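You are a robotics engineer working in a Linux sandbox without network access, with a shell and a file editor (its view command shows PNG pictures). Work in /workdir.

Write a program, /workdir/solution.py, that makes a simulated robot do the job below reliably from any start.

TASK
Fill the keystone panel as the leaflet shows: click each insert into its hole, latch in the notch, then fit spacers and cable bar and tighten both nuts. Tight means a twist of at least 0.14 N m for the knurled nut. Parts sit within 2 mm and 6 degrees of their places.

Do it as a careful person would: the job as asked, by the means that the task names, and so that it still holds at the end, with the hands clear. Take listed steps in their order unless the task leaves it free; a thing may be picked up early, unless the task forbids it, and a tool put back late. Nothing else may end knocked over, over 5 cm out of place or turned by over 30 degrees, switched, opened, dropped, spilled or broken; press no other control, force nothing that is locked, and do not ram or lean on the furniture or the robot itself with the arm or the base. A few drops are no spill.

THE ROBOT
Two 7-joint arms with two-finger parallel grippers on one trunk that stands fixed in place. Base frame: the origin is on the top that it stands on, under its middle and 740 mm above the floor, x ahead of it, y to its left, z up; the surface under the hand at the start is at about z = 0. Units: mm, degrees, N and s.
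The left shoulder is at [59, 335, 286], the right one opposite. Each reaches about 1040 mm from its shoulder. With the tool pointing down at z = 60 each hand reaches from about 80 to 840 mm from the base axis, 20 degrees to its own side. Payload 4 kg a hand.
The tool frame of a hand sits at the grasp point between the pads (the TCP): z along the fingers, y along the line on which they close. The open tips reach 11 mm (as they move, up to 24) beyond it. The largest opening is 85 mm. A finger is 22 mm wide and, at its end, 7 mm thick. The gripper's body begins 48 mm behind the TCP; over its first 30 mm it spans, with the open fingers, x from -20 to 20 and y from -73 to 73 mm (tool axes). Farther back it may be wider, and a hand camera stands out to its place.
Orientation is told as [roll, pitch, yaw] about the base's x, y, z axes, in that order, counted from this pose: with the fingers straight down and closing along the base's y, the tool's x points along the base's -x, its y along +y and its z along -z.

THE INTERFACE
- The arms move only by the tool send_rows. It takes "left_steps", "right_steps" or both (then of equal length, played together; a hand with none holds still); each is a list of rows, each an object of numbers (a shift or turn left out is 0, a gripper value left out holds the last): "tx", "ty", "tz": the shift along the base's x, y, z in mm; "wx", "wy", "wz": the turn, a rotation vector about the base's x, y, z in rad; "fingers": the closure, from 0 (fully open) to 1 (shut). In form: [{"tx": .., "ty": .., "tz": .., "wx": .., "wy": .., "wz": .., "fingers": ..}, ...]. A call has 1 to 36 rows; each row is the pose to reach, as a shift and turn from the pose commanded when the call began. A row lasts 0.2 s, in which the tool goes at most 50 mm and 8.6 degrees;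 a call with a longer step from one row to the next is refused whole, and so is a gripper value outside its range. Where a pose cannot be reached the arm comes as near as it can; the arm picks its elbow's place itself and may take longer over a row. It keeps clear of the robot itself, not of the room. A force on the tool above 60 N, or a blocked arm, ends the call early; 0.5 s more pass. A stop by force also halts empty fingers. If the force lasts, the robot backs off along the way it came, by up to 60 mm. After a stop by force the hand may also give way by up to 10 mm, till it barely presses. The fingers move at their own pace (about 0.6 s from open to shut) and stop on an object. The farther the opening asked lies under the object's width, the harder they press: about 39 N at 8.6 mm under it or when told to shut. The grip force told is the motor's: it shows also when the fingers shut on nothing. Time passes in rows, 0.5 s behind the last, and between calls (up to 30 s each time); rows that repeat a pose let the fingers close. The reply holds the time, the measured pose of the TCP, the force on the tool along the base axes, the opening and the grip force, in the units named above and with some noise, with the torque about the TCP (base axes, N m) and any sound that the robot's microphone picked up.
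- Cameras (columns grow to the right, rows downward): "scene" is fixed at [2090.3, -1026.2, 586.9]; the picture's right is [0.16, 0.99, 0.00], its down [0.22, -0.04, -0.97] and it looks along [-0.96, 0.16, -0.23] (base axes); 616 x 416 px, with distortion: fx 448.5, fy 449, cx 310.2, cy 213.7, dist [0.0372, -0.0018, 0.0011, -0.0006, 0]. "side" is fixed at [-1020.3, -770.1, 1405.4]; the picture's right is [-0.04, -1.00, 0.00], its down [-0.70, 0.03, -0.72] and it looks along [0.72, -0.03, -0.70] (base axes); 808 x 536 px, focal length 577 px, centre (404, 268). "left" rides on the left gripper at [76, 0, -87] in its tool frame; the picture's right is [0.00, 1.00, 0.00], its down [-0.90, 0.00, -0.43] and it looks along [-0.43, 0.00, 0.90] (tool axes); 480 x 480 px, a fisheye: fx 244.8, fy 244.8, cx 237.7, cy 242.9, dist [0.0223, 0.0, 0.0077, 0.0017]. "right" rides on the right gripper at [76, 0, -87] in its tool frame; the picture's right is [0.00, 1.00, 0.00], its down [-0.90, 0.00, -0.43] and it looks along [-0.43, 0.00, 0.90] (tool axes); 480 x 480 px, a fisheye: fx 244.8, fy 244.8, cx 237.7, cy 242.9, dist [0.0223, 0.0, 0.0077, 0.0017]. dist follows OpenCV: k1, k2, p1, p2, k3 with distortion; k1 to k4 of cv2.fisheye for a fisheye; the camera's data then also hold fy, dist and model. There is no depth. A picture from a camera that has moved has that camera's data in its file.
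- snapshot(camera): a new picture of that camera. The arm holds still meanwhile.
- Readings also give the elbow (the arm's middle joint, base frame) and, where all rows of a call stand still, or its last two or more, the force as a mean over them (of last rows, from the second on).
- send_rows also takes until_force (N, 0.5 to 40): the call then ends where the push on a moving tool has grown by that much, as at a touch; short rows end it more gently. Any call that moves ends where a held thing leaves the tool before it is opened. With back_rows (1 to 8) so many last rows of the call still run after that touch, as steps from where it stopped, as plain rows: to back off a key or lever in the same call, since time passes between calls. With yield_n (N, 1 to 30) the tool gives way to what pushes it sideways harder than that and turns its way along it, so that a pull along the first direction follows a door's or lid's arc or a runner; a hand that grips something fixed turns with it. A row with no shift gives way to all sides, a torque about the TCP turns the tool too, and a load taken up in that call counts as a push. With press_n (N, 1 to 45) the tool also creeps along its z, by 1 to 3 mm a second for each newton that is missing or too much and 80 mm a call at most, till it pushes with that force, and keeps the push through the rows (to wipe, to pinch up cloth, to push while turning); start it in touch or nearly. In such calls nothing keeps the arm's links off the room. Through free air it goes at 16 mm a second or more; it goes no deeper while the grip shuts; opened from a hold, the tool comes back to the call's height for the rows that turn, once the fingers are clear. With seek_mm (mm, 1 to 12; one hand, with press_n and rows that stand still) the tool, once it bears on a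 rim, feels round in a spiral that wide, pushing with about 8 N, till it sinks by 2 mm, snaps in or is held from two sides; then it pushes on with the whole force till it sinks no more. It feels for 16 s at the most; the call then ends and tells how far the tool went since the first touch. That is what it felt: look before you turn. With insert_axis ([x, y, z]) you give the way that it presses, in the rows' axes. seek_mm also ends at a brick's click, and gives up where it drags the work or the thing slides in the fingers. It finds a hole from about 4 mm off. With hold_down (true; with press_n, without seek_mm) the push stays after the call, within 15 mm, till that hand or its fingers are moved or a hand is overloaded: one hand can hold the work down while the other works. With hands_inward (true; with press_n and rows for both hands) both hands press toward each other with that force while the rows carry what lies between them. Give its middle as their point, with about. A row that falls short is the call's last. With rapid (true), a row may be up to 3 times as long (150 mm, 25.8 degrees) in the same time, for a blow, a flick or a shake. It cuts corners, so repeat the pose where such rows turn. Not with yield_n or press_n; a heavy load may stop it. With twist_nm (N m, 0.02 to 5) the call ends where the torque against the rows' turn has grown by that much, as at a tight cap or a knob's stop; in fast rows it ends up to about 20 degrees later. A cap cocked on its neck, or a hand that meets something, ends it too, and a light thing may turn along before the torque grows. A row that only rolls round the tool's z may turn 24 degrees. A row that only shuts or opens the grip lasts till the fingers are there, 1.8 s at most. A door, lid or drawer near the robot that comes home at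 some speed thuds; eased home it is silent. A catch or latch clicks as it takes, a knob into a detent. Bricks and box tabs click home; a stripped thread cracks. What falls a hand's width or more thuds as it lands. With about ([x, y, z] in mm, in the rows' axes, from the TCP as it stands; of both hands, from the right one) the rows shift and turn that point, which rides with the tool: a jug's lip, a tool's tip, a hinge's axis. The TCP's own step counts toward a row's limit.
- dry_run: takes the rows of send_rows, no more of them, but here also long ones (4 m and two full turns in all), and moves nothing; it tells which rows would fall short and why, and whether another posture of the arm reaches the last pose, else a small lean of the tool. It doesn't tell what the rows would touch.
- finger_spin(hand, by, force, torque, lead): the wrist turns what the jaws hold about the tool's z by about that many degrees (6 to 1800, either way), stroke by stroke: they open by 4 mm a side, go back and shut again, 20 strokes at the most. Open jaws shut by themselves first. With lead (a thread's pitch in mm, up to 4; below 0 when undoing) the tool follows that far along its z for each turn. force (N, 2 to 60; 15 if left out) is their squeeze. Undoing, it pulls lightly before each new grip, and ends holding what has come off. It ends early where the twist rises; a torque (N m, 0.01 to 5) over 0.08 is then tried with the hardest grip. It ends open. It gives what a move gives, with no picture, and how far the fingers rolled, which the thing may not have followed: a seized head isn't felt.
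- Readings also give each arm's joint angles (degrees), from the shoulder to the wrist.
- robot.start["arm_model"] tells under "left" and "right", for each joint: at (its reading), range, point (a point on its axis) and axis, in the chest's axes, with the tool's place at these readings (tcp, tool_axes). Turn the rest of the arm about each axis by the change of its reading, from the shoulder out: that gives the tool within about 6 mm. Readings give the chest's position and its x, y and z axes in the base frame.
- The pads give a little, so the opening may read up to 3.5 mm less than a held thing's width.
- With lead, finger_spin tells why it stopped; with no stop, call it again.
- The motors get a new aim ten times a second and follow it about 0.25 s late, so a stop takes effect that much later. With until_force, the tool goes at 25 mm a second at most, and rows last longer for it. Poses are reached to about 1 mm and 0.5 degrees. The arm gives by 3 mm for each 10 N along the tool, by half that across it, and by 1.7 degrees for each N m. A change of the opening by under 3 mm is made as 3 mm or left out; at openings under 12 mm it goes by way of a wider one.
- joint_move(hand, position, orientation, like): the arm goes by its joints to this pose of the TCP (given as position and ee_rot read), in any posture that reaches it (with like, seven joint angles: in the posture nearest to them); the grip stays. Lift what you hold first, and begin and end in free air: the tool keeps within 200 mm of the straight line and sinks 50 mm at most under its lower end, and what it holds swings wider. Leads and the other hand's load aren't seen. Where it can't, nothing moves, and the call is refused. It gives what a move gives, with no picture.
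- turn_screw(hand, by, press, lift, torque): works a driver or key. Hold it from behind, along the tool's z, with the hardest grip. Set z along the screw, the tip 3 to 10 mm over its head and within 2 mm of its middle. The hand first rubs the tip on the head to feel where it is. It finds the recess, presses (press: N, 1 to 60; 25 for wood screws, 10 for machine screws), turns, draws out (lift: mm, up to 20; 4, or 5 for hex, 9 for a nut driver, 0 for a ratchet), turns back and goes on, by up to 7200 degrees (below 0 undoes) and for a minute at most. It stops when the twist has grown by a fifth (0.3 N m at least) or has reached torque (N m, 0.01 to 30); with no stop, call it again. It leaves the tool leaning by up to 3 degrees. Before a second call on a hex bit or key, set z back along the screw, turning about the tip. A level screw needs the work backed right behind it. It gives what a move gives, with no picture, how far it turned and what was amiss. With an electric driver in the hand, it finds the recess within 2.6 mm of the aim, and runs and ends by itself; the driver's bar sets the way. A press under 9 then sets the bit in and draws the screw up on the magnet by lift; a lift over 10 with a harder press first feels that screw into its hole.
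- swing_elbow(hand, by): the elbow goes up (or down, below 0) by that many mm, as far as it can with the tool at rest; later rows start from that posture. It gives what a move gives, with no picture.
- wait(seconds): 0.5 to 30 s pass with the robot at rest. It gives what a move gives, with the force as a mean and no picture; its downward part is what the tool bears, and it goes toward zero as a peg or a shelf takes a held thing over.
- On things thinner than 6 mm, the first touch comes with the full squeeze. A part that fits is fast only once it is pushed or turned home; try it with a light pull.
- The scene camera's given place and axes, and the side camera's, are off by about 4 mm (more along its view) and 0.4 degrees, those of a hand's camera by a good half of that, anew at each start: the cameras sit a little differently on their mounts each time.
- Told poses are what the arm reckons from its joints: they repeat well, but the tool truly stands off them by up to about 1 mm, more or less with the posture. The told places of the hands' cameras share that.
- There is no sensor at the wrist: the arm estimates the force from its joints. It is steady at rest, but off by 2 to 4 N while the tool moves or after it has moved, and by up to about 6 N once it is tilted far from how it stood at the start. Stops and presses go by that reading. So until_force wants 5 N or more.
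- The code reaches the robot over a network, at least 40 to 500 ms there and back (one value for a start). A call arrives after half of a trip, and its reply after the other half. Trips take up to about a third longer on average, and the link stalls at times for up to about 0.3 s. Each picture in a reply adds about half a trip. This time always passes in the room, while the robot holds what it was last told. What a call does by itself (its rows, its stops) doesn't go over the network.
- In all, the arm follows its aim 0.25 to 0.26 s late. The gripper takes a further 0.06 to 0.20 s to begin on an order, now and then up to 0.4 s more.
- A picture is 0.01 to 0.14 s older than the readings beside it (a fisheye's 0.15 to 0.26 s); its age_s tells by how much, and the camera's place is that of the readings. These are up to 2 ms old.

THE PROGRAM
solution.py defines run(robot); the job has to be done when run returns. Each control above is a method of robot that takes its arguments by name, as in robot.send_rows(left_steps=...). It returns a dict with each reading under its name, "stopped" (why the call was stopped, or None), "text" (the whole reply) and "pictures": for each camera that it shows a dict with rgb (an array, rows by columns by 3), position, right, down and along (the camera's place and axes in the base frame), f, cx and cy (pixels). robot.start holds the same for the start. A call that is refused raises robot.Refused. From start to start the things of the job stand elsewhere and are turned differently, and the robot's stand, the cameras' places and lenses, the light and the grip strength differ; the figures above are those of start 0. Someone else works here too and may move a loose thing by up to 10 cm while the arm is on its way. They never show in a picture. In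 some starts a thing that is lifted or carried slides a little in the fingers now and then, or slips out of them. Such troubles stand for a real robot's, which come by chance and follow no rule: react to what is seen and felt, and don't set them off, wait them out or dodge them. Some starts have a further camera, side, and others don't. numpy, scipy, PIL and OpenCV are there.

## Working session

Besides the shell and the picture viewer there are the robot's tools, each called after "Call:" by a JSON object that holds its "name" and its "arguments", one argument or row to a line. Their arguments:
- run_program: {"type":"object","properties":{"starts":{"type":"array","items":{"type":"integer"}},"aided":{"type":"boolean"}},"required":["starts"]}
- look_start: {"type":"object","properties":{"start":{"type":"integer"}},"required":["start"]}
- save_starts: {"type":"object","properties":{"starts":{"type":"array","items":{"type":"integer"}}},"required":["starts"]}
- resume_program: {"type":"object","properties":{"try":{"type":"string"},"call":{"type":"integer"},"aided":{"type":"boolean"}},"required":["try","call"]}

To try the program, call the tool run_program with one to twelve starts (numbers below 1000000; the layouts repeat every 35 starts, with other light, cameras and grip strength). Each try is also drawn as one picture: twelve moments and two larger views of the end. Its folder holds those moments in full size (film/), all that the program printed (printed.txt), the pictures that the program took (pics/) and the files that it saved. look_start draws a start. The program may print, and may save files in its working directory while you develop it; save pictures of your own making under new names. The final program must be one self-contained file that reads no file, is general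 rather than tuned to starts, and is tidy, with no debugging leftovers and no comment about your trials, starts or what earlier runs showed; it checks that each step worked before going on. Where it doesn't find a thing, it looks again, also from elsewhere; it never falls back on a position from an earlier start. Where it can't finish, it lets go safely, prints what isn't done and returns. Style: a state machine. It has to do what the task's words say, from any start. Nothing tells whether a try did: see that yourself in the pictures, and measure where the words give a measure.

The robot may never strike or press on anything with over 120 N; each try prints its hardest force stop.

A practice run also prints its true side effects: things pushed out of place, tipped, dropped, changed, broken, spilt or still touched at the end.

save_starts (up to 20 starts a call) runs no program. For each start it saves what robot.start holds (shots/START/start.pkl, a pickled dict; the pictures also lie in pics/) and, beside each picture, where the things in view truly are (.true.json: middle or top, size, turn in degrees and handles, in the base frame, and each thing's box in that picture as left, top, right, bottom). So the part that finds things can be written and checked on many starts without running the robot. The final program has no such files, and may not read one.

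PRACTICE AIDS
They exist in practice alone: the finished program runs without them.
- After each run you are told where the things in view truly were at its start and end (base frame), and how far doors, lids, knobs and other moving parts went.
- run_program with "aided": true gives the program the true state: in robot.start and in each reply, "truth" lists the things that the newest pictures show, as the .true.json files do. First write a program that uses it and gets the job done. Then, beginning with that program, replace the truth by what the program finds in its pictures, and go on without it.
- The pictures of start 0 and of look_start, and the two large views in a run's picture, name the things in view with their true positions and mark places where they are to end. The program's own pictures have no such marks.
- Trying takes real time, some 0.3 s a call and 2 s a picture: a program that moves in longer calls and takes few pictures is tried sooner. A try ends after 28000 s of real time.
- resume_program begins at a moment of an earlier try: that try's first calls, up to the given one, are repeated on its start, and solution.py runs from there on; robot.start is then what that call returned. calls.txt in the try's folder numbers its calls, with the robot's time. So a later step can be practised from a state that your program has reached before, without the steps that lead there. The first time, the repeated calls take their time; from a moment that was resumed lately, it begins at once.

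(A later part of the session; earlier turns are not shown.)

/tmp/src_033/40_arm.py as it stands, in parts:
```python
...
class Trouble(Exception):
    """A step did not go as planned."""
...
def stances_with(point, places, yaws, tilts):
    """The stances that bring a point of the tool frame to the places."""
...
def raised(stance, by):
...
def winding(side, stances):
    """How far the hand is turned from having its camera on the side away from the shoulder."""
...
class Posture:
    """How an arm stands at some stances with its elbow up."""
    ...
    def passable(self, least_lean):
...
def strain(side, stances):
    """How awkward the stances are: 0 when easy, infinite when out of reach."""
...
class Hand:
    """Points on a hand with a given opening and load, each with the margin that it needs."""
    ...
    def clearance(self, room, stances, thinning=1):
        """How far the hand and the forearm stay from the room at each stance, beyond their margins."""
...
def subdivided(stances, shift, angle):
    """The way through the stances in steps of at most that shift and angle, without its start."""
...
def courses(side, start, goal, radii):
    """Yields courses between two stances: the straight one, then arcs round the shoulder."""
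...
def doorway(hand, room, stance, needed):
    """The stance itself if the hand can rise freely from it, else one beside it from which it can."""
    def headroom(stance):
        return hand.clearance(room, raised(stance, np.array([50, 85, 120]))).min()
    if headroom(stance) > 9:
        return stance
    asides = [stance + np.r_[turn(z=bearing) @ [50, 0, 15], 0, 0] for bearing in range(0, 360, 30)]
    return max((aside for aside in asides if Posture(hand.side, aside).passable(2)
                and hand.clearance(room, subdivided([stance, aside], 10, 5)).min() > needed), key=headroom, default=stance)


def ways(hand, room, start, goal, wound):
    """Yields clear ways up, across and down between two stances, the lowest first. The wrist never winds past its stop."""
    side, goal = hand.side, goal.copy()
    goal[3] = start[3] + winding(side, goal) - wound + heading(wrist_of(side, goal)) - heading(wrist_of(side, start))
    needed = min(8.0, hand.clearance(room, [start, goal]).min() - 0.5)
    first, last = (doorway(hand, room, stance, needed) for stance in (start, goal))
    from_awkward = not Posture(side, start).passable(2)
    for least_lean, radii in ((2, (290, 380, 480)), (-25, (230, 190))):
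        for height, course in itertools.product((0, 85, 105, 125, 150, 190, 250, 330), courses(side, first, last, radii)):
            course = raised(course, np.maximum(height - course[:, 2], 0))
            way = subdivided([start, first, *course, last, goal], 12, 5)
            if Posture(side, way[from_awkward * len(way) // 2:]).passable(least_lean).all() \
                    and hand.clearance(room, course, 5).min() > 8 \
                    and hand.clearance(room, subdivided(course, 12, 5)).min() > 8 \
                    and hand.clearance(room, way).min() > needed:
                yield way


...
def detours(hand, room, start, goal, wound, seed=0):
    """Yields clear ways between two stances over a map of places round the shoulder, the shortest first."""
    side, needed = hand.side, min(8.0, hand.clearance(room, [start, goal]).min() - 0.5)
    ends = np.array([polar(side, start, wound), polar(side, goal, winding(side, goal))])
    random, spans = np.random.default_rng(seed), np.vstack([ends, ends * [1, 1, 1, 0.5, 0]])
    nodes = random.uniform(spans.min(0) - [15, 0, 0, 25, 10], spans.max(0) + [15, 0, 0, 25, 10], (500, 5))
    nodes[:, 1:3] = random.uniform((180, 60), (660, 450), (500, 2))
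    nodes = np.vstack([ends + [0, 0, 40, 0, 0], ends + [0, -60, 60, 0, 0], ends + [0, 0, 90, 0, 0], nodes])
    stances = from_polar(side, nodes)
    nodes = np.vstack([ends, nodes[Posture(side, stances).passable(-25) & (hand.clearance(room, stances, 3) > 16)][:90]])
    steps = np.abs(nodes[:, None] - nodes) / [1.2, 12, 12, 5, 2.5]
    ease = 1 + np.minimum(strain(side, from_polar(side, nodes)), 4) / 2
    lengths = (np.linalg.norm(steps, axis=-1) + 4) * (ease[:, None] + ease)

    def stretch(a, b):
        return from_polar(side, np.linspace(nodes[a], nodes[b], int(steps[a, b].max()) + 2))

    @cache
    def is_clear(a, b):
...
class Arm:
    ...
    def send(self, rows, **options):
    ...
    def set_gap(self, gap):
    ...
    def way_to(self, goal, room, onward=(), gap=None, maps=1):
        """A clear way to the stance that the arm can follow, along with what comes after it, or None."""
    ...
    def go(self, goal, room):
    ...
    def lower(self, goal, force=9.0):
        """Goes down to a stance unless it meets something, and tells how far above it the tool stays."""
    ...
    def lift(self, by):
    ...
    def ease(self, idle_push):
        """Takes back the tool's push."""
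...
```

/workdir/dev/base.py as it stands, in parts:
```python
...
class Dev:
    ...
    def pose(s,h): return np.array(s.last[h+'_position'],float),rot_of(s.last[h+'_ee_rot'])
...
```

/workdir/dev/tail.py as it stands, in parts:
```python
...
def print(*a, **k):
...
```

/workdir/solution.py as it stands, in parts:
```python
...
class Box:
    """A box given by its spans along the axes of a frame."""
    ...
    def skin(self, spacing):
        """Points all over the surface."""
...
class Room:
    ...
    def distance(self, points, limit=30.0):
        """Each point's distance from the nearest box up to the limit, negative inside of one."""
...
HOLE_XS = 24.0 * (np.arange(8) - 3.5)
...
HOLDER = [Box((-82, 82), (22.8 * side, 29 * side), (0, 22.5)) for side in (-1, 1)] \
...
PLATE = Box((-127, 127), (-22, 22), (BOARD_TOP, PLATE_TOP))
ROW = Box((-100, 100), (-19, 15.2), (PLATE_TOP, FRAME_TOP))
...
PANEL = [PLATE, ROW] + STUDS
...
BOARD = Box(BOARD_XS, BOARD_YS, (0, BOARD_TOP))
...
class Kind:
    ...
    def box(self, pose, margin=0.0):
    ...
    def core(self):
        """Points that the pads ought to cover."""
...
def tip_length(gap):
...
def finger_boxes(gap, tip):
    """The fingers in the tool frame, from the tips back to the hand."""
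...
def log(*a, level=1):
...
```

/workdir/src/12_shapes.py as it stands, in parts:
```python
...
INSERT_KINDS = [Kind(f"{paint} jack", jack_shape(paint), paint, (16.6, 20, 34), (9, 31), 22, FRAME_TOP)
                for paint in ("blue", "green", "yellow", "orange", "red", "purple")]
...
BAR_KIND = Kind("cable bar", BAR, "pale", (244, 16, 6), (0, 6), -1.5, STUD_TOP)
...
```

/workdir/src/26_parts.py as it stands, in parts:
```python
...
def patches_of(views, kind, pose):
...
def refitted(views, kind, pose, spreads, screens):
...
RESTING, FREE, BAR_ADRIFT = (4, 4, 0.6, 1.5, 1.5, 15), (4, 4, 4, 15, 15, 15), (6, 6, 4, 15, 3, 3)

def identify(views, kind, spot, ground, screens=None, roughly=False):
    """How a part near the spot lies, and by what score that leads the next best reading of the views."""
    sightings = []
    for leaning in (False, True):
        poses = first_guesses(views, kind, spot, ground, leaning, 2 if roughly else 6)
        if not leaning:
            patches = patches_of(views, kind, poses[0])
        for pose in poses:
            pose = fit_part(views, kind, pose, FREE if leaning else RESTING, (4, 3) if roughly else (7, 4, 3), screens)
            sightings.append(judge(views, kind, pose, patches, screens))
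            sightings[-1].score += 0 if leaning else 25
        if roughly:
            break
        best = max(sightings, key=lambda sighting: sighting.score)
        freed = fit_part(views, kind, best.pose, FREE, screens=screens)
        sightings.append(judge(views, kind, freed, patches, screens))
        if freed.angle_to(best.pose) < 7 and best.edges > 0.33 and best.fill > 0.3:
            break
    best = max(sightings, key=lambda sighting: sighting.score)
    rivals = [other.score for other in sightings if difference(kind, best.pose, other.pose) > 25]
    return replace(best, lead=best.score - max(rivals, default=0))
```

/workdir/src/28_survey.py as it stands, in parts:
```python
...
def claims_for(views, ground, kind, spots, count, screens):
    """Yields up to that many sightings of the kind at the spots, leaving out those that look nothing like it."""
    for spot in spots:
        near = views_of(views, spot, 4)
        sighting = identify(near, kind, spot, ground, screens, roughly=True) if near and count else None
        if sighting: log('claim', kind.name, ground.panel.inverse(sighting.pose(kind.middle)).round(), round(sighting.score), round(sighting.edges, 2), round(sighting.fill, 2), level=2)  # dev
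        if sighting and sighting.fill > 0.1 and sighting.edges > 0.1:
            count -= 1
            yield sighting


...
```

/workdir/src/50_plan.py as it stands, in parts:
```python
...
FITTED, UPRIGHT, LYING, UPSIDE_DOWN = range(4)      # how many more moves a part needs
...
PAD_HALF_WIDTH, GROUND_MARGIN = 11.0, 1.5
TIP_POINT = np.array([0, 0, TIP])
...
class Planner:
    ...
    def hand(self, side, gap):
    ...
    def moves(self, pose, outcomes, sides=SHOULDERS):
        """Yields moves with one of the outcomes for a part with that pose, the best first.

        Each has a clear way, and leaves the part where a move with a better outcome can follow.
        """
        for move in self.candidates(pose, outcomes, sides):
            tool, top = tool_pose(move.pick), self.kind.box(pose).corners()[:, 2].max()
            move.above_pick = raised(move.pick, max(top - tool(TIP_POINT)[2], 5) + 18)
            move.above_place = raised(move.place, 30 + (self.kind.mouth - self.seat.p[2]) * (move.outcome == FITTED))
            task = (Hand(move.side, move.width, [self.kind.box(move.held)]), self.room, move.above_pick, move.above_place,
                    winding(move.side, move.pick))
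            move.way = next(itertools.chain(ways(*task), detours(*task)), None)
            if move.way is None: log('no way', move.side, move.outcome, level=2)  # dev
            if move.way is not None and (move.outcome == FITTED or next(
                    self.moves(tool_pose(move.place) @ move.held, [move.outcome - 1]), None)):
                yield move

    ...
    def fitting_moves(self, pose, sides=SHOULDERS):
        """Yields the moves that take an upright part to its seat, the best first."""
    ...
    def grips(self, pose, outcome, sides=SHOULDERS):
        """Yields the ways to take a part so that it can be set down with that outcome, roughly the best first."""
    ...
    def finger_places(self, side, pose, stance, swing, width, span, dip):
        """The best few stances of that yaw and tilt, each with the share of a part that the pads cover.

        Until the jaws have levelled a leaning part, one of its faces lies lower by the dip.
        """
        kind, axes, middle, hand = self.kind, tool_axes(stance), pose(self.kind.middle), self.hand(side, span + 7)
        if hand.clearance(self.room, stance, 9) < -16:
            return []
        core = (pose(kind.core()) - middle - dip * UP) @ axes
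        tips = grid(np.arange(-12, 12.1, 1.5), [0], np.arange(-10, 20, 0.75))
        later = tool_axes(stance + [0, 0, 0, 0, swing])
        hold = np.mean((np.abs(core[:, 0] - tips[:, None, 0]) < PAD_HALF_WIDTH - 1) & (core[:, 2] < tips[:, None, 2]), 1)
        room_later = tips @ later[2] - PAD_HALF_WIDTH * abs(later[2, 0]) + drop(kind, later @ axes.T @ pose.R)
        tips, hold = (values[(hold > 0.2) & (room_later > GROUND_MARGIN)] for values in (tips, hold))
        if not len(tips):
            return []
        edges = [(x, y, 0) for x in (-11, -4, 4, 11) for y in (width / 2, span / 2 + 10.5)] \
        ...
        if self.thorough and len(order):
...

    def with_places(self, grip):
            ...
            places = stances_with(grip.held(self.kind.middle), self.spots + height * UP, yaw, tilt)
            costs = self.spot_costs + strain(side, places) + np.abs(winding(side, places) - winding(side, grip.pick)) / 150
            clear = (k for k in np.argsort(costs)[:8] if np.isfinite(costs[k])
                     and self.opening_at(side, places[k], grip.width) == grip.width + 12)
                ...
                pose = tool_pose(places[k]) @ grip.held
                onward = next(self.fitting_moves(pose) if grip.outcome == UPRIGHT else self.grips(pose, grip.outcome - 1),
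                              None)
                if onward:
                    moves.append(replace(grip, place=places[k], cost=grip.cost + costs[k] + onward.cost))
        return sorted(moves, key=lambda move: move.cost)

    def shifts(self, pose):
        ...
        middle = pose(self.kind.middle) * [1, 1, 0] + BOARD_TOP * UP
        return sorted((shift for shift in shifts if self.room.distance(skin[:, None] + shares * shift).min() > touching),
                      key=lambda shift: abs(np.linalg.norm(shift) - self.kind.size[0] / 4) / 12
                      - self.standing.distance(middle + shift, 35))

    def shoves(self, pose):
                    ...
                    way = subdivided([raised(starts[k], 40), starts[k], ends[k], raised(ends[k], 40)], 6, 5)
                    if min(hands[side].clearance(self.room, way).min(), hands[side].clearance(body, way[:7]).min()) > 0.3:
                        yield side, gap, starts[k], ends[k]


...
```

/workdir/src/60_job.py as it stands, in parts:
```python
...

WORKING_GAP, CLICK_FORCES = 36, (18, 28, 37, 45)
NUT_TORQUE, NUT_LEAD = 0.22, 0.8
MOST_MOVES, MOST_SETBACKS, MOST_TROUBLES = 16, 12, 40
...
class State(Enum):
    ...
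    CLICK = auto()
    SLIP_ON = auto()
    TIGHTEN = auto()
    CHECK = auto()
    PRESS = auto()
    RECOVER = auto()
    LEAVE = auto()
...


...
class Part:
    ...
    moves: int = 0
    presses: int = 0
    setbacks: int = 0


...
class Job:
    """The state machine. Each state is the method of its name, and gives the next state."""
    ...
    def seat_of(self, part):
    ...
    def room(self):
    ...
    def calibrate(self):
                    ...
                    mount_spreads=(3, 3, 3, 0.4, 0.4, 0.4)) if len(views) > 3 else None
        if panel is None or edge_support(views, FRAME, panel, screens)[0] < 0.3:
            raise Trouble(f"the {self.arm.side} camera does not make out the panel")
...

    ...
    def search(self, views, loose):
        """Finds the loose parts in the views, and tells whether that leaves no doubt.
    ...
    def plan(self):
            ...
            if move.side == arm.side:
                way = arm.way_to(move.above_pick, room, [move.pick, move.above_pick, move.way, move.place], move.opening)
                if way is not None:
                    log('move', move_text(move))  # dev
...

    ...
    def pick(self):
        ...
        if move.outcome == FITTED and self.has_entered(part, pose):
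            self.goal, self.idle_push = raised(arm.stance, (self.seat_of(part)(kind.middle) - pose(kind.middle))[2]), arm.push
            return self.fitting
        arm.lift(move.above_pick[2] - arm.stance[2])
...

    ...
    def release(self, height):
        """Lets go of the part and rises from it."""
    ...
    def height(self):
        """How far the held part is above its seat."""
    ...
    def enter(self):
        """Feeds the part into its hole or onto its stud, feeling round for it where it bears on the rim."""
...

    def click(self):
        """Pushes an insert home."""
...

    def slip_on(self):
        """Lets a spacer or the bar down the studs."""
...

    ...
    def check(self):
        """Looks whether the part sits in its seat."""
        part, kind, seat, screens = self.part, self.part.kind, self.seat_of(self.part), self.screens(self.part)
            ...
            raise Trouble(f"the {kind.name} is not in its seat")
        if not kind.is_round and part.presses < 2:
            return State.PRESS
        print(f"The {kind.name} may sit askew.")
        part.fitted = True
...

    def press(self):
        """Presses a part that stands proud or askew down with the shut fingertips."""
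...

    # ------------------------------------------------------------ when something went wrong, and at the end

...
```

```bash
cd /workdir; python - <<'E'
def sub(f,a,b,n=1):
    s=open(f).read(); assert s.count(a)>=1,(f,a); open(f,'w').write(s.replace(a,b) if n==0 else s.replace(a,b,n))
f='src/60_job.py'
s=open(f).read()
i=s.index('    def press(self):'); j=s.index('    # ------------------------------------------------------------ when something went wrong')
open(f,'w').write(s[:i]+s[j:])
sub(f,'    PRESS = auto()\n','')
sub(f,'    presses: int = 0\n','    doubts: int = 0\n')
sub(f,'''        if not kind.is_round and part.presses < 2:
            return State.PRESS
''','''        part.doubts += 1
        if part.doubts < 3:
            print(f"The {kind.name} does not look home yet.")
            return State.LOCATE
''')
sub(f,'''"""Looks whether the part sits in its seat."""''','''"""Looks whether the part sits in its seat; one that stands proud or askew is taken on again."""''')
E
sed -n 1,150p src/40_arm.py; cat src/24_panel.py; awk 'length>120 && !/# dev$/ {print FILENAME":"FNR": "length}' src/*.py | tr '\n' ' '
```

```text
# ---------------------------------------------------------------- the arms

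FINGERS_DOWN = np.diag([-1.0, 1.0, -1.0])
UPPER_ARM, FOREARM, HAND_LENGTH = 421.0, 314.0, 309.0
GIVE = 0.3      # mm that the arm yields for each N along the tool
SHOULDERS = {"right": np.array([59.0, -335.0, 286.0]), "left": np.array([59.0, 335.0, 286.0])}
MIRROR = {"right": 1, "left": -1}       # the sense in which the rolling joints count
PARKING = {"right": -70, "left": 45}    # bearings from the shoulders
HAND_BODY = [Box((-38, 38), (-38, 38), (-260, -90)), Box((-48, 48), (-48, 48), (-355, -260)),
             Box((-60, -35), (-25, 25), (-125, -80)), Box((62, 101), (-17, 17), (-122, -84)),
             Box((30, 86), (-47, 47), (-168, -140))]
HAND_BODY_SKIN = np.vstack([box.skin(max(13, box.half.min() * 0.7)) for box in HAND_BODY])


class Trouble(Exception):
    """A step did not go as planned."""


def tool_axes(stances):
    yaw, tilt = np.radians(stances[..., 3]), np.radians(stances[..., 4])
    ahead = np.stack([-np.cos(yaw), -np.sin(yaw), 0 * yaw], -1)
    across = np.stack([-np.sin(yaw), np.cos(yaw), 0 * yaw], -1)
    cos, sin = np.cos(tilt)[..., None], np.sin(tilt)[..., None]
    return np.stack([cos * ahead + sin * UP, across, sin * ahead - cos * UP], -1)


def tool_pose(stance):
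    return Pose(tool_axes(stance), stance[:3])


def stance_of(tool):
    return np.r_[tool.p, heading(tool.R[:, 1]) - 90, np.degrees(np.arctan2(tool.R[2, 0], -tool.R[2, 2]))]


def stances_with(point, places, yaws, tilts):
    """The stances that bring a point of the tool frame to the places."""
    yaws, tilts, _ = np.broadcast_arrays(yaws, tilts, np.asarray(places)[..., 0])
    stances = np.stack([0 * yaws] * 3 + [yaws, tilts], -1).astype(float)
    stances[..., :3] = places - tool_axes(stances) @ point
    return stances


def raised(stance, by):
    return stance + np.multiply.outer(by, [0, 0, 1, 0, 0])


def wrist_of(side, stances):
    """The wrist's place, counted from the shoulder."""
    return stances[..., :3] - HAND_LENGTH * tool_axes(stances)[..., 2] - SHOULDERS[side]


def winding(side, stances):
    """How far the hand is turned from having its camera on the side away from the shoulder."""
    return wrap(stances[..., 3] - heading(wrist_of(side, stances)) - 180)


class Posture:
    """How an arm stands at some stances with its elbow up."""

    def __init__(self, side, stances):
        self.wrist, axes = wrist_of(side, stances), tool_axes(stances)
        self.length = np.linalg.norm(self.wrist, axis=-1)
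        outward = unit(self.wrist * [1, 1, 0])
        slope = np.arcsin(self.wrist[..., 2] / self.length) + np.arccos(
            np.clip((UPPER_ARM ** 2 + self.length ** 2 - FOREARM ** 2) / (2 * UPPER_ARM * self.length), -1, 1))
        self.lean = 90 - np.degrees(slope)
        self.elbow = UPPER_ARM * (np.cos(slope)[..., None] * outward + np.sin(slope)[..., None] * UP)
        self.forearm = unit(self.wrist - self.elbow)
        self.bend, hinge = angle_between(self.forearm, axes[..., 2]), np.cross(self.forearm, axes[..., 2])
        self.forearm_roll = angle_between(hinge, np.cross(UP, outward))
        self.hand_roll = np.maximum(angle_between(hinge, -axes[..., 1]), np.abs(winding(side, stances)))

    def passable(self, least_lean):
        return (self.length > 258) & (self.length < 722) & (self.lean > least_lean) & (self.bend > 10) & (self.bend < 115)


def strain(side, stances):
    """How awkward the stances are: 0 when easy, infinite when out of reach."""
    arm, total = Posture(side, stances), 0.0
    inward = heading(arm.wrist) * MIRROR[side]
    for value, easy, limit in ((arm.length, 640, 718), (arm.length, 340, 266), (arm.lean, 16, 5), (arm.bend, 90, 112),
                               (arm.bend, 40, 16), (arm.forearm_roll, 60, 120), (arm.hand_roll, 120, 181),
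                               (inward, 76, 88), (inward, -100, -150)):
        share = np.maximum((value - easy) / (limit - easy), 0)
        total = total + np.where(share > 1, np.inf, 2 * share ** 2)
    return total


class Hand:
    """Points on a hand with a given opening and load, each with the margin that it needs."""

    def __init__(self, side, gap, load=()):
        fingers = zip(finger_boxes(gap, tip_length(gap - 16)), np.repeat([4, 6, 9, 14], 2), np.repeat([0, 0.5, 3, 6], 2))
        knuckles = np.interp(gap, (0, OPEN_GAP), (63, 75))
        groups = [(HAND_BODY_SKIN, 8.0), (Box((-20, 20), (-knuckles, knuckles), (-100, -48)).skin(14), 6.0)] \
            + [(box.skin(6), 0.0) for box in load] \
            + [(box.skin(spacing), margin) for box, spacing, margin in fingers]
        self.side, self.points = side, np.vstack([points for points, _ in groups])
        self.margins = np.concatenate([np.full(len(points), margin) for points, margin in groups])

    def clearance(self, room, stances, thinning=1):
        """How far the hand and the forearm stay from the room at each stance, beyond their margins."""
        stances = np.atleast_2d(stances)
        points = self.points[::thinning] @ tool_axes(stances).transpose(0, 2, 1) + stances[:, None, :3]
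        arm = Posture(self.side, stances)
        forearm = SHOULDERS[self.side] + arm.wrist - np.multiply.outer([60, 130, 200], arm.forearm)
        return np.minimum((room.distance(points) - self.margins[::thinning]).min(1),
                          room.distance(forearm, 90).min(0) - 60)


def subdivided(stances, shift, angle):
    """The way through the stances in steps of at most that shift and angle, without its start."""
    steps = []
    for a, b in zip(stances, stances[1:]):
        size = max(np.linalg.norm((b - a)[:3]) / shift, np.linalg.norm((b - a)[3:]) / angle)
        if size > 1e-6:
            steps.extend(np.linspace(a, b, int(np.ceil(size)) + 1)[1:])
    return np.array(steps or [stances[-1]])


def unwound(stances):
    """The same stances, with no jump of a whole turn from one to the next."""
    stances = np.vstack(stances)
    stances[:, 3] = np.unwrap(stances[:, 3], period=360)
    return stances


def courses(side, start, goal, radii):
    """Yields courses between two stances: the straight one, then arcs round the shoulder."""
    share = np.linspace(0, 1, 11)
    straight, hump = start + share[:, None] * (goal - start), np.minimum(1.6 * np.sin(np.pi * share), 1)
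    yield straight
    ends = wrist_of(side, straight[[0, -1]])
    bearing = np.radians(np.interp(share, (0, 1), heading(ends)))
    radius = np.interp(share, (0, 1), np.hypot(ends[:, 0], ends[:, 1]))
    for middle_radius, middle_tilt in itertools.product((radius, *radii), (straight[:, 4], 0)):
        arc = straight.copy()
        arc[:, 4] += hump * (middle_tilt - arc[:, 4])
        arc[:, :2] += (radius + hump * (middle_radius - radius))[:, None] * np.c_[np.cos(bearing), np.sin(bearing)] \
            - wrist_of(side, arc)[:, :2]
        yield arc


def doorway(hand, room, stance, needed):
    """The stance itself if the hand can rise freely from it, else one beside it from which it can."""
    def headroom(stance):
        return hand.clearance(room, raised(stance, np.array([50, 85, 120]))).min()
    if headroom(stance) > 9:


# ---------------------------------------------------------------- finding the panel

def board_picture(scale):
    """The board from above, square and with the panel's origin in the middle."""
    size = int(720 / scale) | 1
    picture = np.full((size, size, 3), (190, 150, 105), np.uint8)
    for boxes, rgb in (([BOARD], (125, 135, 122)), (PANEL[:1], (45, 45, 45)), (HOLDER, (215, 95, 35)),
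                       (PANEL[1:2], (215, 210, 200)),
                       ([Box((x - 7, x + 7), (-8, 8), (0, 1)) for x in HOLE_XS], (70, 75, 70))):
        for box in boxes:
            corners = np.round(16 * (box.corners()[:, :2] / scale + size // 2)).astype(np.int32)
            cv2.fillConvexPoly(picture, cv2.convexHull(corners), rgb, cv2.LINE_AA, 4)
    return np.log(picture.astype(np.float32) + 8) @ TO_COLOUR


def local_contrast(colours, seen):
    """Colours counted from their surroundings, which takes out exposure and colour cast."""
    seen = seen.astype(np.float32)[..., None]
    around = cv2.GaussianBlur(colours * seen, (0, 0), 5) / (cv2.GaussianBlur(seen, (0, 0), 5)[..., None] + 1e-3)
    return np.clip((colours - around) * np.float32([1, 2, 2]), -0.6, 0.6) * seen


def spot_panel(view, scale=4.0):
    """The likeliest place of the panel in a picture from high up."""
    steps = np.arange(-160, 160) * scale
    points = grid(steps, steps, [20]).reshape(len(steps), -1, 3)[..., [1, 0, 2]] + [350, -200, 0]
    colours, seen = view.sample(points)
    contrast = local_contrast(colours, seen & (angle_between(view.camera.p - points, UP) < 58))
    model = board_picture(scale)
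    model, middle = local_contrast(model, np.ones(model.shape[:2])), len(model) // 2
    best = (-np.inf, None)
    for yaw in range(0, 360, 3):
        turned = cv2.warpAffine(model, cv2.getRotationMatrix2D((middle, middle), -yaw, 1), model.shape[:2])
        match = cv2.filter2D(contrast[..., 0], -1, turned[..., 0]) + cv2.filter2D(contrast[..., 1], -1, turned[..., 1]) \
            + cv2.filter2D(contrast[..., 2], -1, turned[..., 2])
        if match.max() > best[0]:
            best = (match.max(), Pose(turn(z=yaw), points.reshape(-1, 3)[match.argmax()] * [1, 1, 0]))
    return best[1]
src/24_panel.py:36: 121 src/40_arm.py:76: 122 src/40_arm.py:95: 121 src/40_arm.py:154: 123 src/40_arm.py:158: 123 src/40_arm.py:165: 122 src/40_arm.py:196: 121 src/40_arm.py:209: 123 src/50_plan.py:116: 122 src/50_plan.py:192: 121 src/50_plan.py:215: 123 src/50_plan.py:220: 122 src/50_plan.py:233: 121 src/50_plan.py:255: 122 src/60_job.py:272: 121 src/60_job.py:335: 126 
```

```bash
cd /workdir; python - <<'E'
def sub(f,a,b,n=1):
    s=open(f).read(); assert s.count(a)>=1,(f,a); open(f,'w').write(s.replace(a,b) if n==0 else s.replace(a,b,n))
f='src/24_panel.py'
sub(f,'''    for boxes, rgb in (([BOARD], (125, 135, 122)), (PANEL[:1], (45, 45, 45)), (HOLDER, (215, 95, 35)),
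                       (PANEL[1:2], (215, 210, 200)),
                       ([Box((x - 7, x + 7), (-8, 8), (0, 1)) for x in HOLE_XS], (70, 75, 70))):
''','''    holes = [Box((x - 7, x + 7), (-8, 8), (0, 1)) for x in HOLE_XS]
    for boxes, rgb in (([BOARD], (125, 135, 122)), ([PLATE], (45, 45, 45)), (HOLDER, (215, 95, 35)),
                       ([ROW], (215, 210, 200)), (holes, (70, 75, 70))):
''')
sub(f,'''        match = cv2.filter2D(contrast[..., 0], -1, turned[..., 0]) + cv2.filter2D(contrast[..., 1], -1, turned[..., 1]) \\
            + cv2.filter2D(contrast[..., 2], -1, turned[..., 2])
''','''        match = sum(cv2.filter2D(contrast[..., channel], -1, turned[..., channel]) for channel in range(3))
''')
f='src/40_arm.py'
sub(f,'''        return (self.length > 258) & (self.length < 722) & (self.lean > least_lean) & (self.bend > 10) & (self.bend < 115)
''','''        return (self.length > 258) & (self.length < 722) & (self.lean > least_lean) \\
            & (self.bend > 10) & (self.bend < 115)
''')
sub(f,'''        fingers = zip(finger_boxes(gap, tip_length(gap - 16)), np.repeat([4, 6, 9, 14], 2), np.repeat([0, 0.5, 3, 6], 2))
''','''        spacings, margins = np.repeat([[4, 6, 9, 14], [0, 0.5, 3, 6]], 2, axis=1)
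        fingers = zip(finger_boxes(gap, tip_length(gap - 16)), spacings, margins)
''')
sub(f,'''    return max((aside for aside in asides if Posture(hand.side, aside).passable(2)
                and hand.clearance(room, subdivided([stance, aside], 10, 5)).min() > needed), key=headroom, default=stance)
''','''    asides = [aside for aside in asides if Posture(hand.side, aside).passable(2)
              and hand.clearance(room, subdivided([stance, aside], 10, 5)).min() > needed]
    return max(asides, key=headroom, default=stance)
''')
sub(f,'''"""Yields clear ways up, across and down between two stances, the lowest first. The wrist never winds past its stop."""''',
'''"""Yields clear ways up, across and down between two stances, the lowest first. None winds past the wrist's stop."""''')
sub(f,'''        for height, course in itertools.product((0, 85, 105, 125, 150, 190, 250, 330), courses(side, first, last, radii)):''',
'''        for height, course in itertools.product(TRAVEL_HEIGHTS, courses(side, first, last, radii)):''')
sub(f,'''HAND_BODY = [''','''TRAVEL_HEIGHTS = (0, 85, 105, 125, 150, 190, 250, 330)
HAND_BODY = [''')
sub(f,'''    nodes = np.vstack([ends, nodes[Posture(side, stances).passable(-25) & (hand.clearance(room, stances, 3) > 16)][:90]])
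''','''    free = Posture(side, stances).passable(-25) & (hand.clearance(room, stances, 3) > 16)
    nodes = np.vstack([ends, nodes[free][:90]])
''')
sub(f,'''        return np.all(Posture(side, way).passable(-25) | (away < 80)) \\
            and all(np.all(hand.clearance(room, way, thinning) > np.minimum(needed + away / 8, 12)) for thinning in (7, 1))
''','''        margins = np.minimum(needed + away / 8, 12)
        return np.all(Posture(side, way).passable(-25) | (away < 80)) \\
            and all(np.all(hand.clearance(room, way, thinning) > margins) for thinning in (7, 1))
''')
f='src/50_plan.py'
sub(f,'''            task = (Hand(move.side, move.width, [self.kind.box(move.held)]), self.room, move.above_pick, move.above_place,
                    winding(move.side, move.pick))
''','''            hand = Hand(move.side, move.width, [self.kind.box(move.held)])
            task = hand, self.room, move.above_pick, move.above_place, winding(move.side, move.pick)
''')
sub(f,'''        hold = np.mean((np.abs(core[:, 0] - tips[:, None, 0]) < PAD_HALF_WIDTH - 1) & (core[:, 2] < tips[:, None, 2]), 1)
''','''        covered = (np.abs(core[:, 0] - tips[:, None, 0]) < PAD_HALF_WIDTH - 1) & (core[:, 2] < tips[:, None, 2])
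        hold = covered.mean(1)
''')
sub(f,'''            costs = self.spot_costs + strain(side, places) + np.abs(winding(side, places) - winding(side, grip.pick)) / 150
''','''            turning = np.abs(winding(side, places) - winding(side, grip.pick))
            costs = self.spot_costs + strain(side, places) + turning / 150
''')
sub(f,'''                onward = next(self.fitting_moves(pose) if grip.outcome == UPRIGHT else self.grips(pose, grip.outcome - 1),
                              None)
                if onward:
''','''                sequels = self.fitting_moves(pose) if grip.outcome == UPRIGHT else self.grips(pose, grip.outcome - 1)
                if onward := next(sequels, None):
''')
sub(f,'''        return sorted((shift for shift in shifts if self.room.distance(skin[:, None] + shares * shift).min() > touching),
                      key=lambda shift: abs(np.linalg.norm(shift) - self.kind.size[0] / 4) / 12
''','''        free = [shift for shift in shifts if self.room.distance(skin[:, None] + shares * shift).min() > touching]
        return sorted(free, key=lambda shift: abs(np.linalg.norm(shift) - self.kind.size[0] / 4) / 12
''')
sub(f,'''                    if min(hands[side].clearance(self.room, way).min(), hands[side].clearance(body, way[:7]).min()) > 0.3:
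''','''                    hand = hands[side]
                    if hand.clearance(self.room, way).min() > 0.3 and hand.clearance(body, way[:7]).min() > 0.3:
''')
f='src/60_job.py'
sub(f,'''                way = arm.way_to(move.above_pick, room, [move.pick, move.above_pick, move.way, move.place], move.opening)
''','''                onward = [move.pick, move.above_pick, move.way, move.place]
                way = arm.way_to(move.above_pick, room, onward, move.opening)
''')
sub(f,'''            self.goal, self.idle_push = raised(arm.stance, (self.seat_of(part)(kind.middle) - pose(kind.middle))[2]), arm.push
''','''            height = (pose(kind.middle) - self.seat_of(part)(kind.middle))[2]
            self.goal, self.idle_push = raised(arm.stance, -height), arm.push
''')
E
awk 'length>120 && !/# dev$/ {print FILENAME":"FNR": "length}' src/*.py; python -m pyflakes --version 2>/dev/null; ./build.sh; python - <<'E'
import ast,re,collections
s=open('/workdir/solution.py').read(); t=ast.parse(s)
names=collections.Counter(re.findall(r'[A-Za-z_]\w*',s))
print('once:',[n.name for n in ast.walk(t) if isinstance(n,(ast.FunctionDef,ast.ClassDef)) and names[n.name]==1],[n.id for n in ast.walk(t) if isinstance(n,ast.Name) and isinstance(n.ctx,ast.Store) and names[n.id]==1])
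print([l for l in s.split('\n') if re.search(r'\blog\(|trace|# dev',l) and 'np.log' not in l])
E
cat > /tmp/doubt.py <<'E'

_check = Job.check
def _doubting(self):
    if self.part.doubts == 0 and self.part.seat[0] <= 0 or self.part.kind.name.startswith('blank') and self.part.doubts == 0:
        self.part.doubts, self.part.pose = 1, self.seat_of(self.part)
        log('DOUBT'); return State.LOCATE
    return _check(self)
Job.check = _doubting
E
./build.sh dev /tmp/doubt.py
```

```text
2102 solution.py
once: ['__call__', '__matmul__', 'prepare', 'find_panel', 'survey', 'choose', 'locate', 'plan', 'shove', 'set_down', 'align', 'slip_on', 'tighten', 'check', 'recover', 'leave'] []
[]
2200 solution.py
```

Call:
{"name": "run_program", "arguments": {
  "starts": [166,167],
  "aided": true
}}

```text
start 166: the program ran to its end; ended at 2172 s after 1111 calls; force stops 0; side effects: none; picture: runs/038_start166/film.png
truly, at the start (base frame, mm): bar spacer middle [752.0, 22.0, 34.0], turned -110.0 degrees; bar spacer middle [752.0, -199.0, 20.0], turned 75.0 degrees; cable bar middle [470.0, 36.0, 26.0], turned 0.0 degrees; panel jack middle [693.0, -175.0, 9.0], turned -73.0 degrees; panel jack middle [149.0, -161.0, 9.0], turned 115.0 degrees; panel jack middle [330.0, -26.0, 31.0], turned 12.0 degrees; coax coupler middle [498.0, -26.0, 31.0], turned -5.0 degrees; panel jack middle [382.0, -2.0, 23.0], turned 61.0 degrees; panel jack middle [656.0, 0.0, 23.0], turned 66.0 degrees; panel jack middle [260.0, -153.0, 15.0], turned -91.0 degrees; blanking insert middle [259.0, -195.0, 9.0], turned -67.0 degrees; knurled nut middle [657.0, -96.0, 22.0], turned 135.0 degrees; knurled nut middle [801.0, -42.0, 8.0], turned -122.0 degrees; keystone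 panel leaflet middle [475.0, 178.0, 133.0], turned 2.0 degrees; keystone panel middle [470.0, -100.0, 41.0], turned 0.0 degrees; panel work board middle [470.0, -38.0, 14.0], turned 0.0 degrees
truly, at the end (base frame, mm): bar spacer middle [359.0, -99.0, 36.0], turned -154.0 degrees; bar spacer middle [582.0, -101.0, 36.0], turned 92.0 degrees; cable bar middle [471.0, -99.0, 59.0], turned 0.0 degrees; panel jack middle [386.0, -100.0, 32.0], turned -1.0 degrees; panel jack middle [410.0, -100.0, 32.0], turned 0.0 degrees; panel jack middle [434.0, -100.0, 32.0], turned -1.0 degrees; coax coupler middle [458.0, -100.0, 32.0], turned 0.0 degrees; panel jack middle [482.0, -100.0, 33.0], turned 0.0 degrees; panel jack middle [506.0, -100.0, 32.0], turned 0.0 degrees; panel jack middle [530.0, -100.0, 32.0], turned -1.0 degrees; blanking insert middle [554.0, -100.0, 26.0], turned -1.0 degrees; knurled nut middle [358.0, -99.0, 69.0], turned 126.0 degrees; knurled nut middle [582.0, -100.0, 69.0], turned 176.0 degrees; panel work board middle [470.0, -38.0, 14.0], turned 0.0 degrees; keystone panel middle [470.0, -100.0, 41.0], turned 0.0 degrees; keystone panel leaflet middle [475.0, 178.0, 133.0], turned 2.0 degrees
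LOCATE: the coax coupler is not where it was last seen
The panel is filled and both nuts are tight.
calls 1111 pics 223 t 2171.4 cpu 101

start 167: the program ran to its end; ended at 1811 s after 1146 calls; force stops 0; side effects: none; picture: runs/038_start167/film.png
truly, at the start (base frame, mm): bar spacer middle [624.0, 34.0, 34.0], turned 167.0 degrees; bar spacer middle [695.0, -198.0, 20.0], turned -76.0 degrees; cable bar middle [470.0, 36.0, 26.0], turned 0.0 degrees; panel jack middle [463.0, -153.0, 9.0], turned 0.0 degrees; panel jack middle [521.0, -159.0, 9.0], turned 109.0 degrees; panel jack middle [330.0, -26.0, 31.0], turned 12.0 degrees; coax coupler middle [498.0, -26.0, 31.0], turned -5.0 degrees; panel jack middle [223.0, -65.0, 23.0], turned -30.0 degrees; panel jack middle [655.0, -55.0, 23.0], turned 15.0 degrees; panel jack middle [206.0, 20.0, 23.0], turned 99.0 degrees; blanking insert middle [318.0, -131.0, 23.0], turned 4.0 degrees; knurled nut middle [744.0, -23.0, 22.0], turned -153.0 degrees; knurled nut middle [746.0, -104.0, 22.0], turned -77.0 degrees; keystone panel leaflet middle [467.0, 188.0, 133.0], turned -3.0 degrees; keystone panel middle [470.0, -100.0, 41.0], turned 0.0 degrees; panel work board middle [470.0, -38.0, 14.0], turned 0.0 degrees
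truly, at the end (base frame, mm): bar spacer middle [358.0, -100.0, 36.0], turned 172.0 degrees; bar spacer middle [582.0, -100.0, 36.0], turned -58.0 degrees; cable bar middle [470.0, -100.0, 59.0], turned 0.0 degrees; panel jack middle [386.0, -100.0, 32.0], turned 0.0 degrees; panel jack middle [410.0, -100.0, 32.0], turned -1.0 degrees; panel jack middle [434.0, -100.0, 32.0], turned 0.0 degrees; coax coupler middle [458.0, -100.0, 32.0], turned 0.0 degrees; panel jack middle [482.0, -100.0, 33.0], turned 0.0 degrees; panel jack middle [506.0, -100.0, 32.0], turned 0.0 degrees; panel jack middle [530.0, -100.0, 32.0], turned 0.0 degrees; blanking insert middle [554.0, -100.0, 26.0], turned -1.0 degrees; knurled nut middle [358.0, -99.0, 69.0], turned -139.0 degrees; knurled nut middle [582.0, -100.0, 69.0], turned -95.0 degrees; keystone panel middle [470.0, -100.0, 41.0], turned 0.0 degrees; panel work board middle [470.0, -38.0, 14.0], turned 0.0 degrees; keystone panel leaflet middle [467.0, 188.0, 133.0], turned -3.0 degrees
The panel is filled and both nuts are tight.
calls 1146 pics 218 t 1811.2 cpu 85
```

```bash
cd /workdir; grep -v "claim\|found\|elbow" runs/038_start166/log.txt | awk '/DOUBT/{n=16} n>0{n--; if ($0~/DOUBT|sighting|^(CLICK|SLIP|TIGHT|ALIGN|SET)|pushed|spin|down|!!|entered/) print}' | cut -c1-105 | head -60
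```

```text
    DOUBT
    sighting [-83.8   0.1  32.2] tilt 1 yaw -0 e 0.59 f 1.36 lead 74 err [0.2 1.  0.2] true tilt 0 yaw 0.
CLICK blue jack call 146 pic 33 t 254.6 cpu 23 right J[ 33  33  -3 114   2  32 -37]
    pushed 0.3 18.1 
    pushed 0.2 27.1 
    pushed -2.0 33.8 
    pushed -14.2 31.4 
    DOUBT
    sighting [-59.6   0.4  32.6] tilt 2 yaw -0 e 0.56 f 1.34 lead 305 err [-0.6  1.3  0.6] true tilt 2 ya
CLICK green jack call 239 pic 50 t 406.3 cpu 28 right J[ 44  36  16 111 -16  36 -18]
    pushed 0.3 17.7 
    pushed -0.1 28.1 
    pushed -3.2 33.7 
    pushed -14.3 38.1 
    DOUBT
    sighting [-35.6   0.4  32.5] tilt 2 yaw -0 e 0.54 f 1.30 lead 282 err [-0.6  1.2  0.5] true tilt 1 ya
CLICK yellow jack call 304 pic 63 t 506.6 cpu 30 right J[ 42  37  15 107 -15  38 -18]
    pushed 0.2 16.8 
    pushed 0.2 27.2 
    pushed -2.2 32.6 
    pushed -13.8 34.0 
    DOUBT
    sighting [-5.4 -2.7 35.1] tilt 54 yaw -64 e 0.22 f 0.30 lead 49 err [ 5.5 -2.   3.1] true tilt 0 yaw 
    sighting [-5.5  2.8 35. ] tilt 62 yaw -2 e 0.17 f 0.27 lead 12 err [5.5 3.6 3. ] true tilt 0 yaw 0.0
    sighting [-5.3 -0.9 34.6] tilt 54 yaw -111 e 0.18 f 0.33 lead 7 err [ 5.7 -0.2  2.6] true tilt 0 yaw 
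!! LOCATE: the coax coupler is not where it was last seen
    sighting [-11.    0.3  32.4] tilt 1 yaw 0 e 0.43 f 0.49 lead 217 err [-0.   1.1  0.4] true tilt 0 yaw
    DOUBT
    sighting [84.4  0.3 26.2] tilt 2 yaw -1 e 0.50 f 0.23 lead 83 err [-0.6  1.   0.2] true tilt 0 yaw 0.
CLICK blanking insert call 818 pic 162 t 1383.2 cpu 90 right J[ 28  48   6  84  -6  49 -22]
    pushed 0.4 19.3 
    pushed 0.3 29.8 
    pushed -3.6 32.1 
    pushed -4.8 45.3 
    DOUBT
    sighting [-111.1    0.5   36.1] tilt 0 yaw 4 e 0.63 f 0.31 lead 360 err [-0.1  0.4  0.1] true tilt 0 
SLIP_ON spacer call 883 pic 175 t 1483.1 cpu 93 right J[ 35  32  -3 119   4  29 -27]
    down 0.3 2.2
    DOUBT
    sighting [ 1.3  1.  59.7] tilt 2 yaw -0 e 0.51 f 0.39 lead inf err [0.3 0.8 0.7] true tilt 0 yaw 0.0
SLIP_ON cable bar call 979 pic 196 t 1625.3 cpu 96 right J[ 30  38   1  99  -1  43 -29]
    down 0.6 2.4
    DOUBT
    sighting [-112.4    0.3   69.7] tilt 0 yaw 0 e 0.56 f 0.38 lead 180 err [-0.4  1.2  0.7] true tilt 0 
TIGHTEN nut call 1039 pic 209 t 1884.4 cpu 98 right J[ 21  30 -23 117  19  37 -12]
    spin 0.0 22.0 30.4 the twist at the wrist rose to the torque asked for  [ 0.3   0.02 -0.02]
```

```bash
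cd /workdir; python - <<'E'
import glob,re,collections
for f in sorted(glob.glob('runs/0[23][0-9]_start*/log.txt')):
    T=open(f).read(); out=[]
    for m in re.finditer(r'^CLICK (.*?) call.*\n((?:    .*\n|!!.*\n)*)',T,re.M):
        if 'entered' not in m.group(2): continue
        e=re.findall(r'pushed (\S+) (\S+) ?(.*)',m.group(2))
        if e: out.append(f"{len(e)}:{float(e[-1][0]):.0f}/{float(e[-1][1]):.0f}{'' if 'snap' in e[-1][2] else 'X'}")
    if out: print(f[5:17],' '.join(out))
E
grep -h "'fingers': 1.0" runs/038_start166/detail.txt | head -2 | cut -c1-120; sed -n '/    def press(self)/,/return State.CHECK/p' /tmp/src_033/60_job.py | head -0
```

```text
021_start105 1:1/-0 1:0/2 1:1/2 1:1/-1 1:0/1 2:0/25 1:0/-0 1:0/18
021_start106 1:-0/2 1:0/1 1:1/1 3:1/-0 1:0/2 1:1/0 1:1/2 2:-0/0
021_start108 1:-0/1 1:0/0 2:1/25 2:1/-2 1:-1/18 1:-0/1 1:0/0 2:0/1
021_start109 1:0/0 1:0/20 1:0/1 2:0/25 1:2/-4 1:0/18 1:-0/-0 2:-0/2
021_start111 1:-0/2 1:0/1 2:0/22 1:1/-2 1:1/2 1:1/1 2:0/22 3:2/29X 3:2/28X 3:3/31X 3:1/28X 2:1/-2
021_start113 2:0/2 1:-1/1 2:0/27 1:0/-1 1:-0/1 2:0/22 1:2/-4 3:-0/0
021_start116 2:0/23 2:0/25 1:0/-0 2:1/24 1:0/0 1:0/17 1:1/18 2:1/-0X 3:-0/2
021_start117 2:0/27 1:0/2 1:0/19 1:0/2 1:0/18 1:2/-3 2:0/3 1:0/1
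021_start119 1:-1/1 1:0/2 1:0/2 3:1/26X 3:1/23X 3:1/26X 3:-0/2 1:2/-4 3:-1/1 1:1/1 1:1/1
021_start129 2:-1/1 1:-1/14 1:-0/13 2:-0/2 1:0/0 2:0/1 1:0/0 1:0/0
021_start130 2:0/3 1:0/16 1:0/19 3:2/20X 2:-1/1 2:0/27 2:0/30 1:0/-0 1:0/-0
021_start135 1:0/19 1:1/2 1:0/4 3:-3/4X 1:1/-2 1:-0/-0 1:0/1 2:0/1
033_start153 2:1/27 1:1/13 1:1/15 2:0/25 1:1/11 3:-1/36
033_start155 2:0/26 1:-1/19 2:0/28 1:0/14 2:-0/28 3:-1/36
033_start157 2:-0/27 2:-1/26 2:-0/26 2:1/25 2:0/27 1:-0/12 3:-2/34 2:0/25
033_start158 1:-0/16 2:-0/26 2:-0/25 1:1/12 2:1/26 2:0/18 1:-0/16 3:-0/36
033_start159 2:0/27 2:-0/26 1:0/11 2:1/28 1:0/14 1:-1/12 2:-0/26 1:0/17
033_start160 1:0/15 1:0/14 1:1/13 2:1/27 2:0/28 2:1/26 1:1/12 2:1/28
034_start153 4:2/40X 2:1/26 1:0/14 2:-0/26 2:-0/26 1:-0/15
038_start166 2:0/27 1:0/14 1:0/12 2:0/27 1:0/17 2:0/29 1:0/14 2:0/29
038_start167 2:-0/27 1:0/14 2:-0/27 1:1/18 2:-0/28 1:0/15 2:-1/25 2:-0/28
83 send_rows right 1 {'fingers': 1.0} {} [688.5, -163.0, 27.4] [2.4, -1.7, 1.8] 20.0 None 
112 send_rows right 1 {'fingers': 1.0} {} [430.4, -19.9, 60.8] [0.8, -0.7, -0.6] 20.0 None 
```

```bash
cd /workdir; grep -h -B2 -E "pushed .* 3[0-9]\.[0-9] snap" runs/03*/log.txt | tr -s ' \n' ' ' | cut -c1-400; echo; python - <<'E'
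def sub(f,a,b,n=1):
    s=open(f).read(); assert s.count(a)>=1,(f,a); open(f,'w').write(s.replace(a,b) if n==0 else s.replace(a,b,n))
f='src/60_job.py'
s=open(f).read()
i=s.index('    def click(self):'); j=s.index('    def slip_on(self):')
open(f,'w').write(s[:i]+'''    def snaps(self, forces):
        """Pushes down with one force after the other, and tells whether a latch was heard."""
        for force in forces:
            if "snap" not in self.arm.sounds:
                self.arm.send([{}] * 4, press_n=force, insert_axis=[0, 0, -1])
                log('pushed', round(self.height(), 1), round(self.arm.push - self.idle_push, 1), self.arm.sounds)  # dev
        return "snap" in self.arm.sounds

    def click(self):
        """Pushes an insert home, as far as the grip on it allows."""
        self.arm.sounds = ""
        self.enter()
        if not self.snaps(GENTLE_PUSHES) and self.height() > 5.5:
            raise Trouble(f"the {self.part.kind.name} sticks in the mouth of its hole")
        clicked = self.snaps(FIRM_PUSHES[:1])
        self.release(35)
        return State.CHECK if clicked else State.PRESS

    def press(self):
        """Presses an insert that has not clicked home with the shut fingertips."""
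        arm, part = self.arm, self.part
        part.pose = self.seat_of(part)
        self.goal = stances_with(TIP_POINT, part.pose(2 * part.kind.middle), *self.goal[3:])
        arm.go(raised(self.goal, 30), self.room)
        arm.set_gap(0)
        self.idle_push, arm.sounds = arm.push, ""
        if arm.lower(self.goal) < 10:
            self.snaps(GENTLE_PUSHES + FIRM_PUSHES)
        arm.ease(self.idle_push)
        arm.lift(35)
        arm.set_gap(self.move.opening)
        return State.CHECK

'''+s[j:])
sub(f,'WORKING_GAP, CLICK_FORCES = 36, (18, 28, 37, 45)\n','WORKING_GAP = 36\nGENTLE_PUSHES, FIRM_PUSHES = (18, 28), (37, 45)\n')
sub(f,'    CHECK = auto()\n','    CHECK = auto()\n')
sub(f,'    SLIP_ON = auto()\n','    PRESS = auto()\n    SLIP_ON = auto()\n')
sub(f,'''            print(f"The {kind.name} does not look home yet.")
            return State.LOCATE
''','''            print(f"The {kind.name} does not look home yet.")
            return State.PRESS if kind in INSERT_KINDS else State.LOCATE
''')
sub(f,'''identify(self.views, kind, spot, self.ground, screens) if kind is not BAR_KIND \\
                    else refitted(self.views, kind, part.pose, BAR_ADRIFT, screens)''','''refitted(self.views, kind, part.pose, BAR_ADRIFT, screens) if kind is BAR_KIND \\
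                    else identify(self.views, kind, spot, self.ground, screens, part.pose)''')
f='src/26_parts.py'
sub(f,'''def identify(views, kind, spot, ground, screens=None, roughly=False):
    """How a part near the spot lies, and by what score that leads the next best reading of the views."""
    sightings = []
''','''def identify(views, kind, spot, ground, screens, hint=None):
    """How a part near the spot lies, and by what score that leads the next best reading of the views.

    The hint is the pose in which it was last seen; without one, a rough answer will do.
    """
    sightings, roughly = [], hint is None
''')
sub(f,'''            patches = patches_of(views, kind, poses[0])
''','''            patches = patches_of(views, kind, poses[0])
            poses += [] if roughly else [hint]
''')
sub('src/28_survey.py',', screens, roughly=True)',', screens)')
E
cat > /tmp/weak.py <<'E'

_click = Job.click
def _weak(self):
    self.arm.sounds = ""
    self.enter()
    self.release(35)
    return State.PRESS
Job.click = _weak
_choose = Job.choose
Job.choose = lambda self: State.LEAVE if all(p.fitted for p in self.parts[:8]) else _choose(self)
E
./build.sh dev /tmp/weak.py
```

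```text
 pushed 6.7 17.2 pushed 6.7 26.1 pushed -1.1 36.2 snap -- pushed 1.5 20.1 pushed 1.3 30.3 pushed -0.7 36.4 snap -- pushed 4.5 16.6 pushed 0.5 24.6 pushed -1.8 33.9 snap -- pushed 1.2 17.5 pushed 1.1 28.4 pushed -0.3 35.8 snap 

2227 solution.py
```

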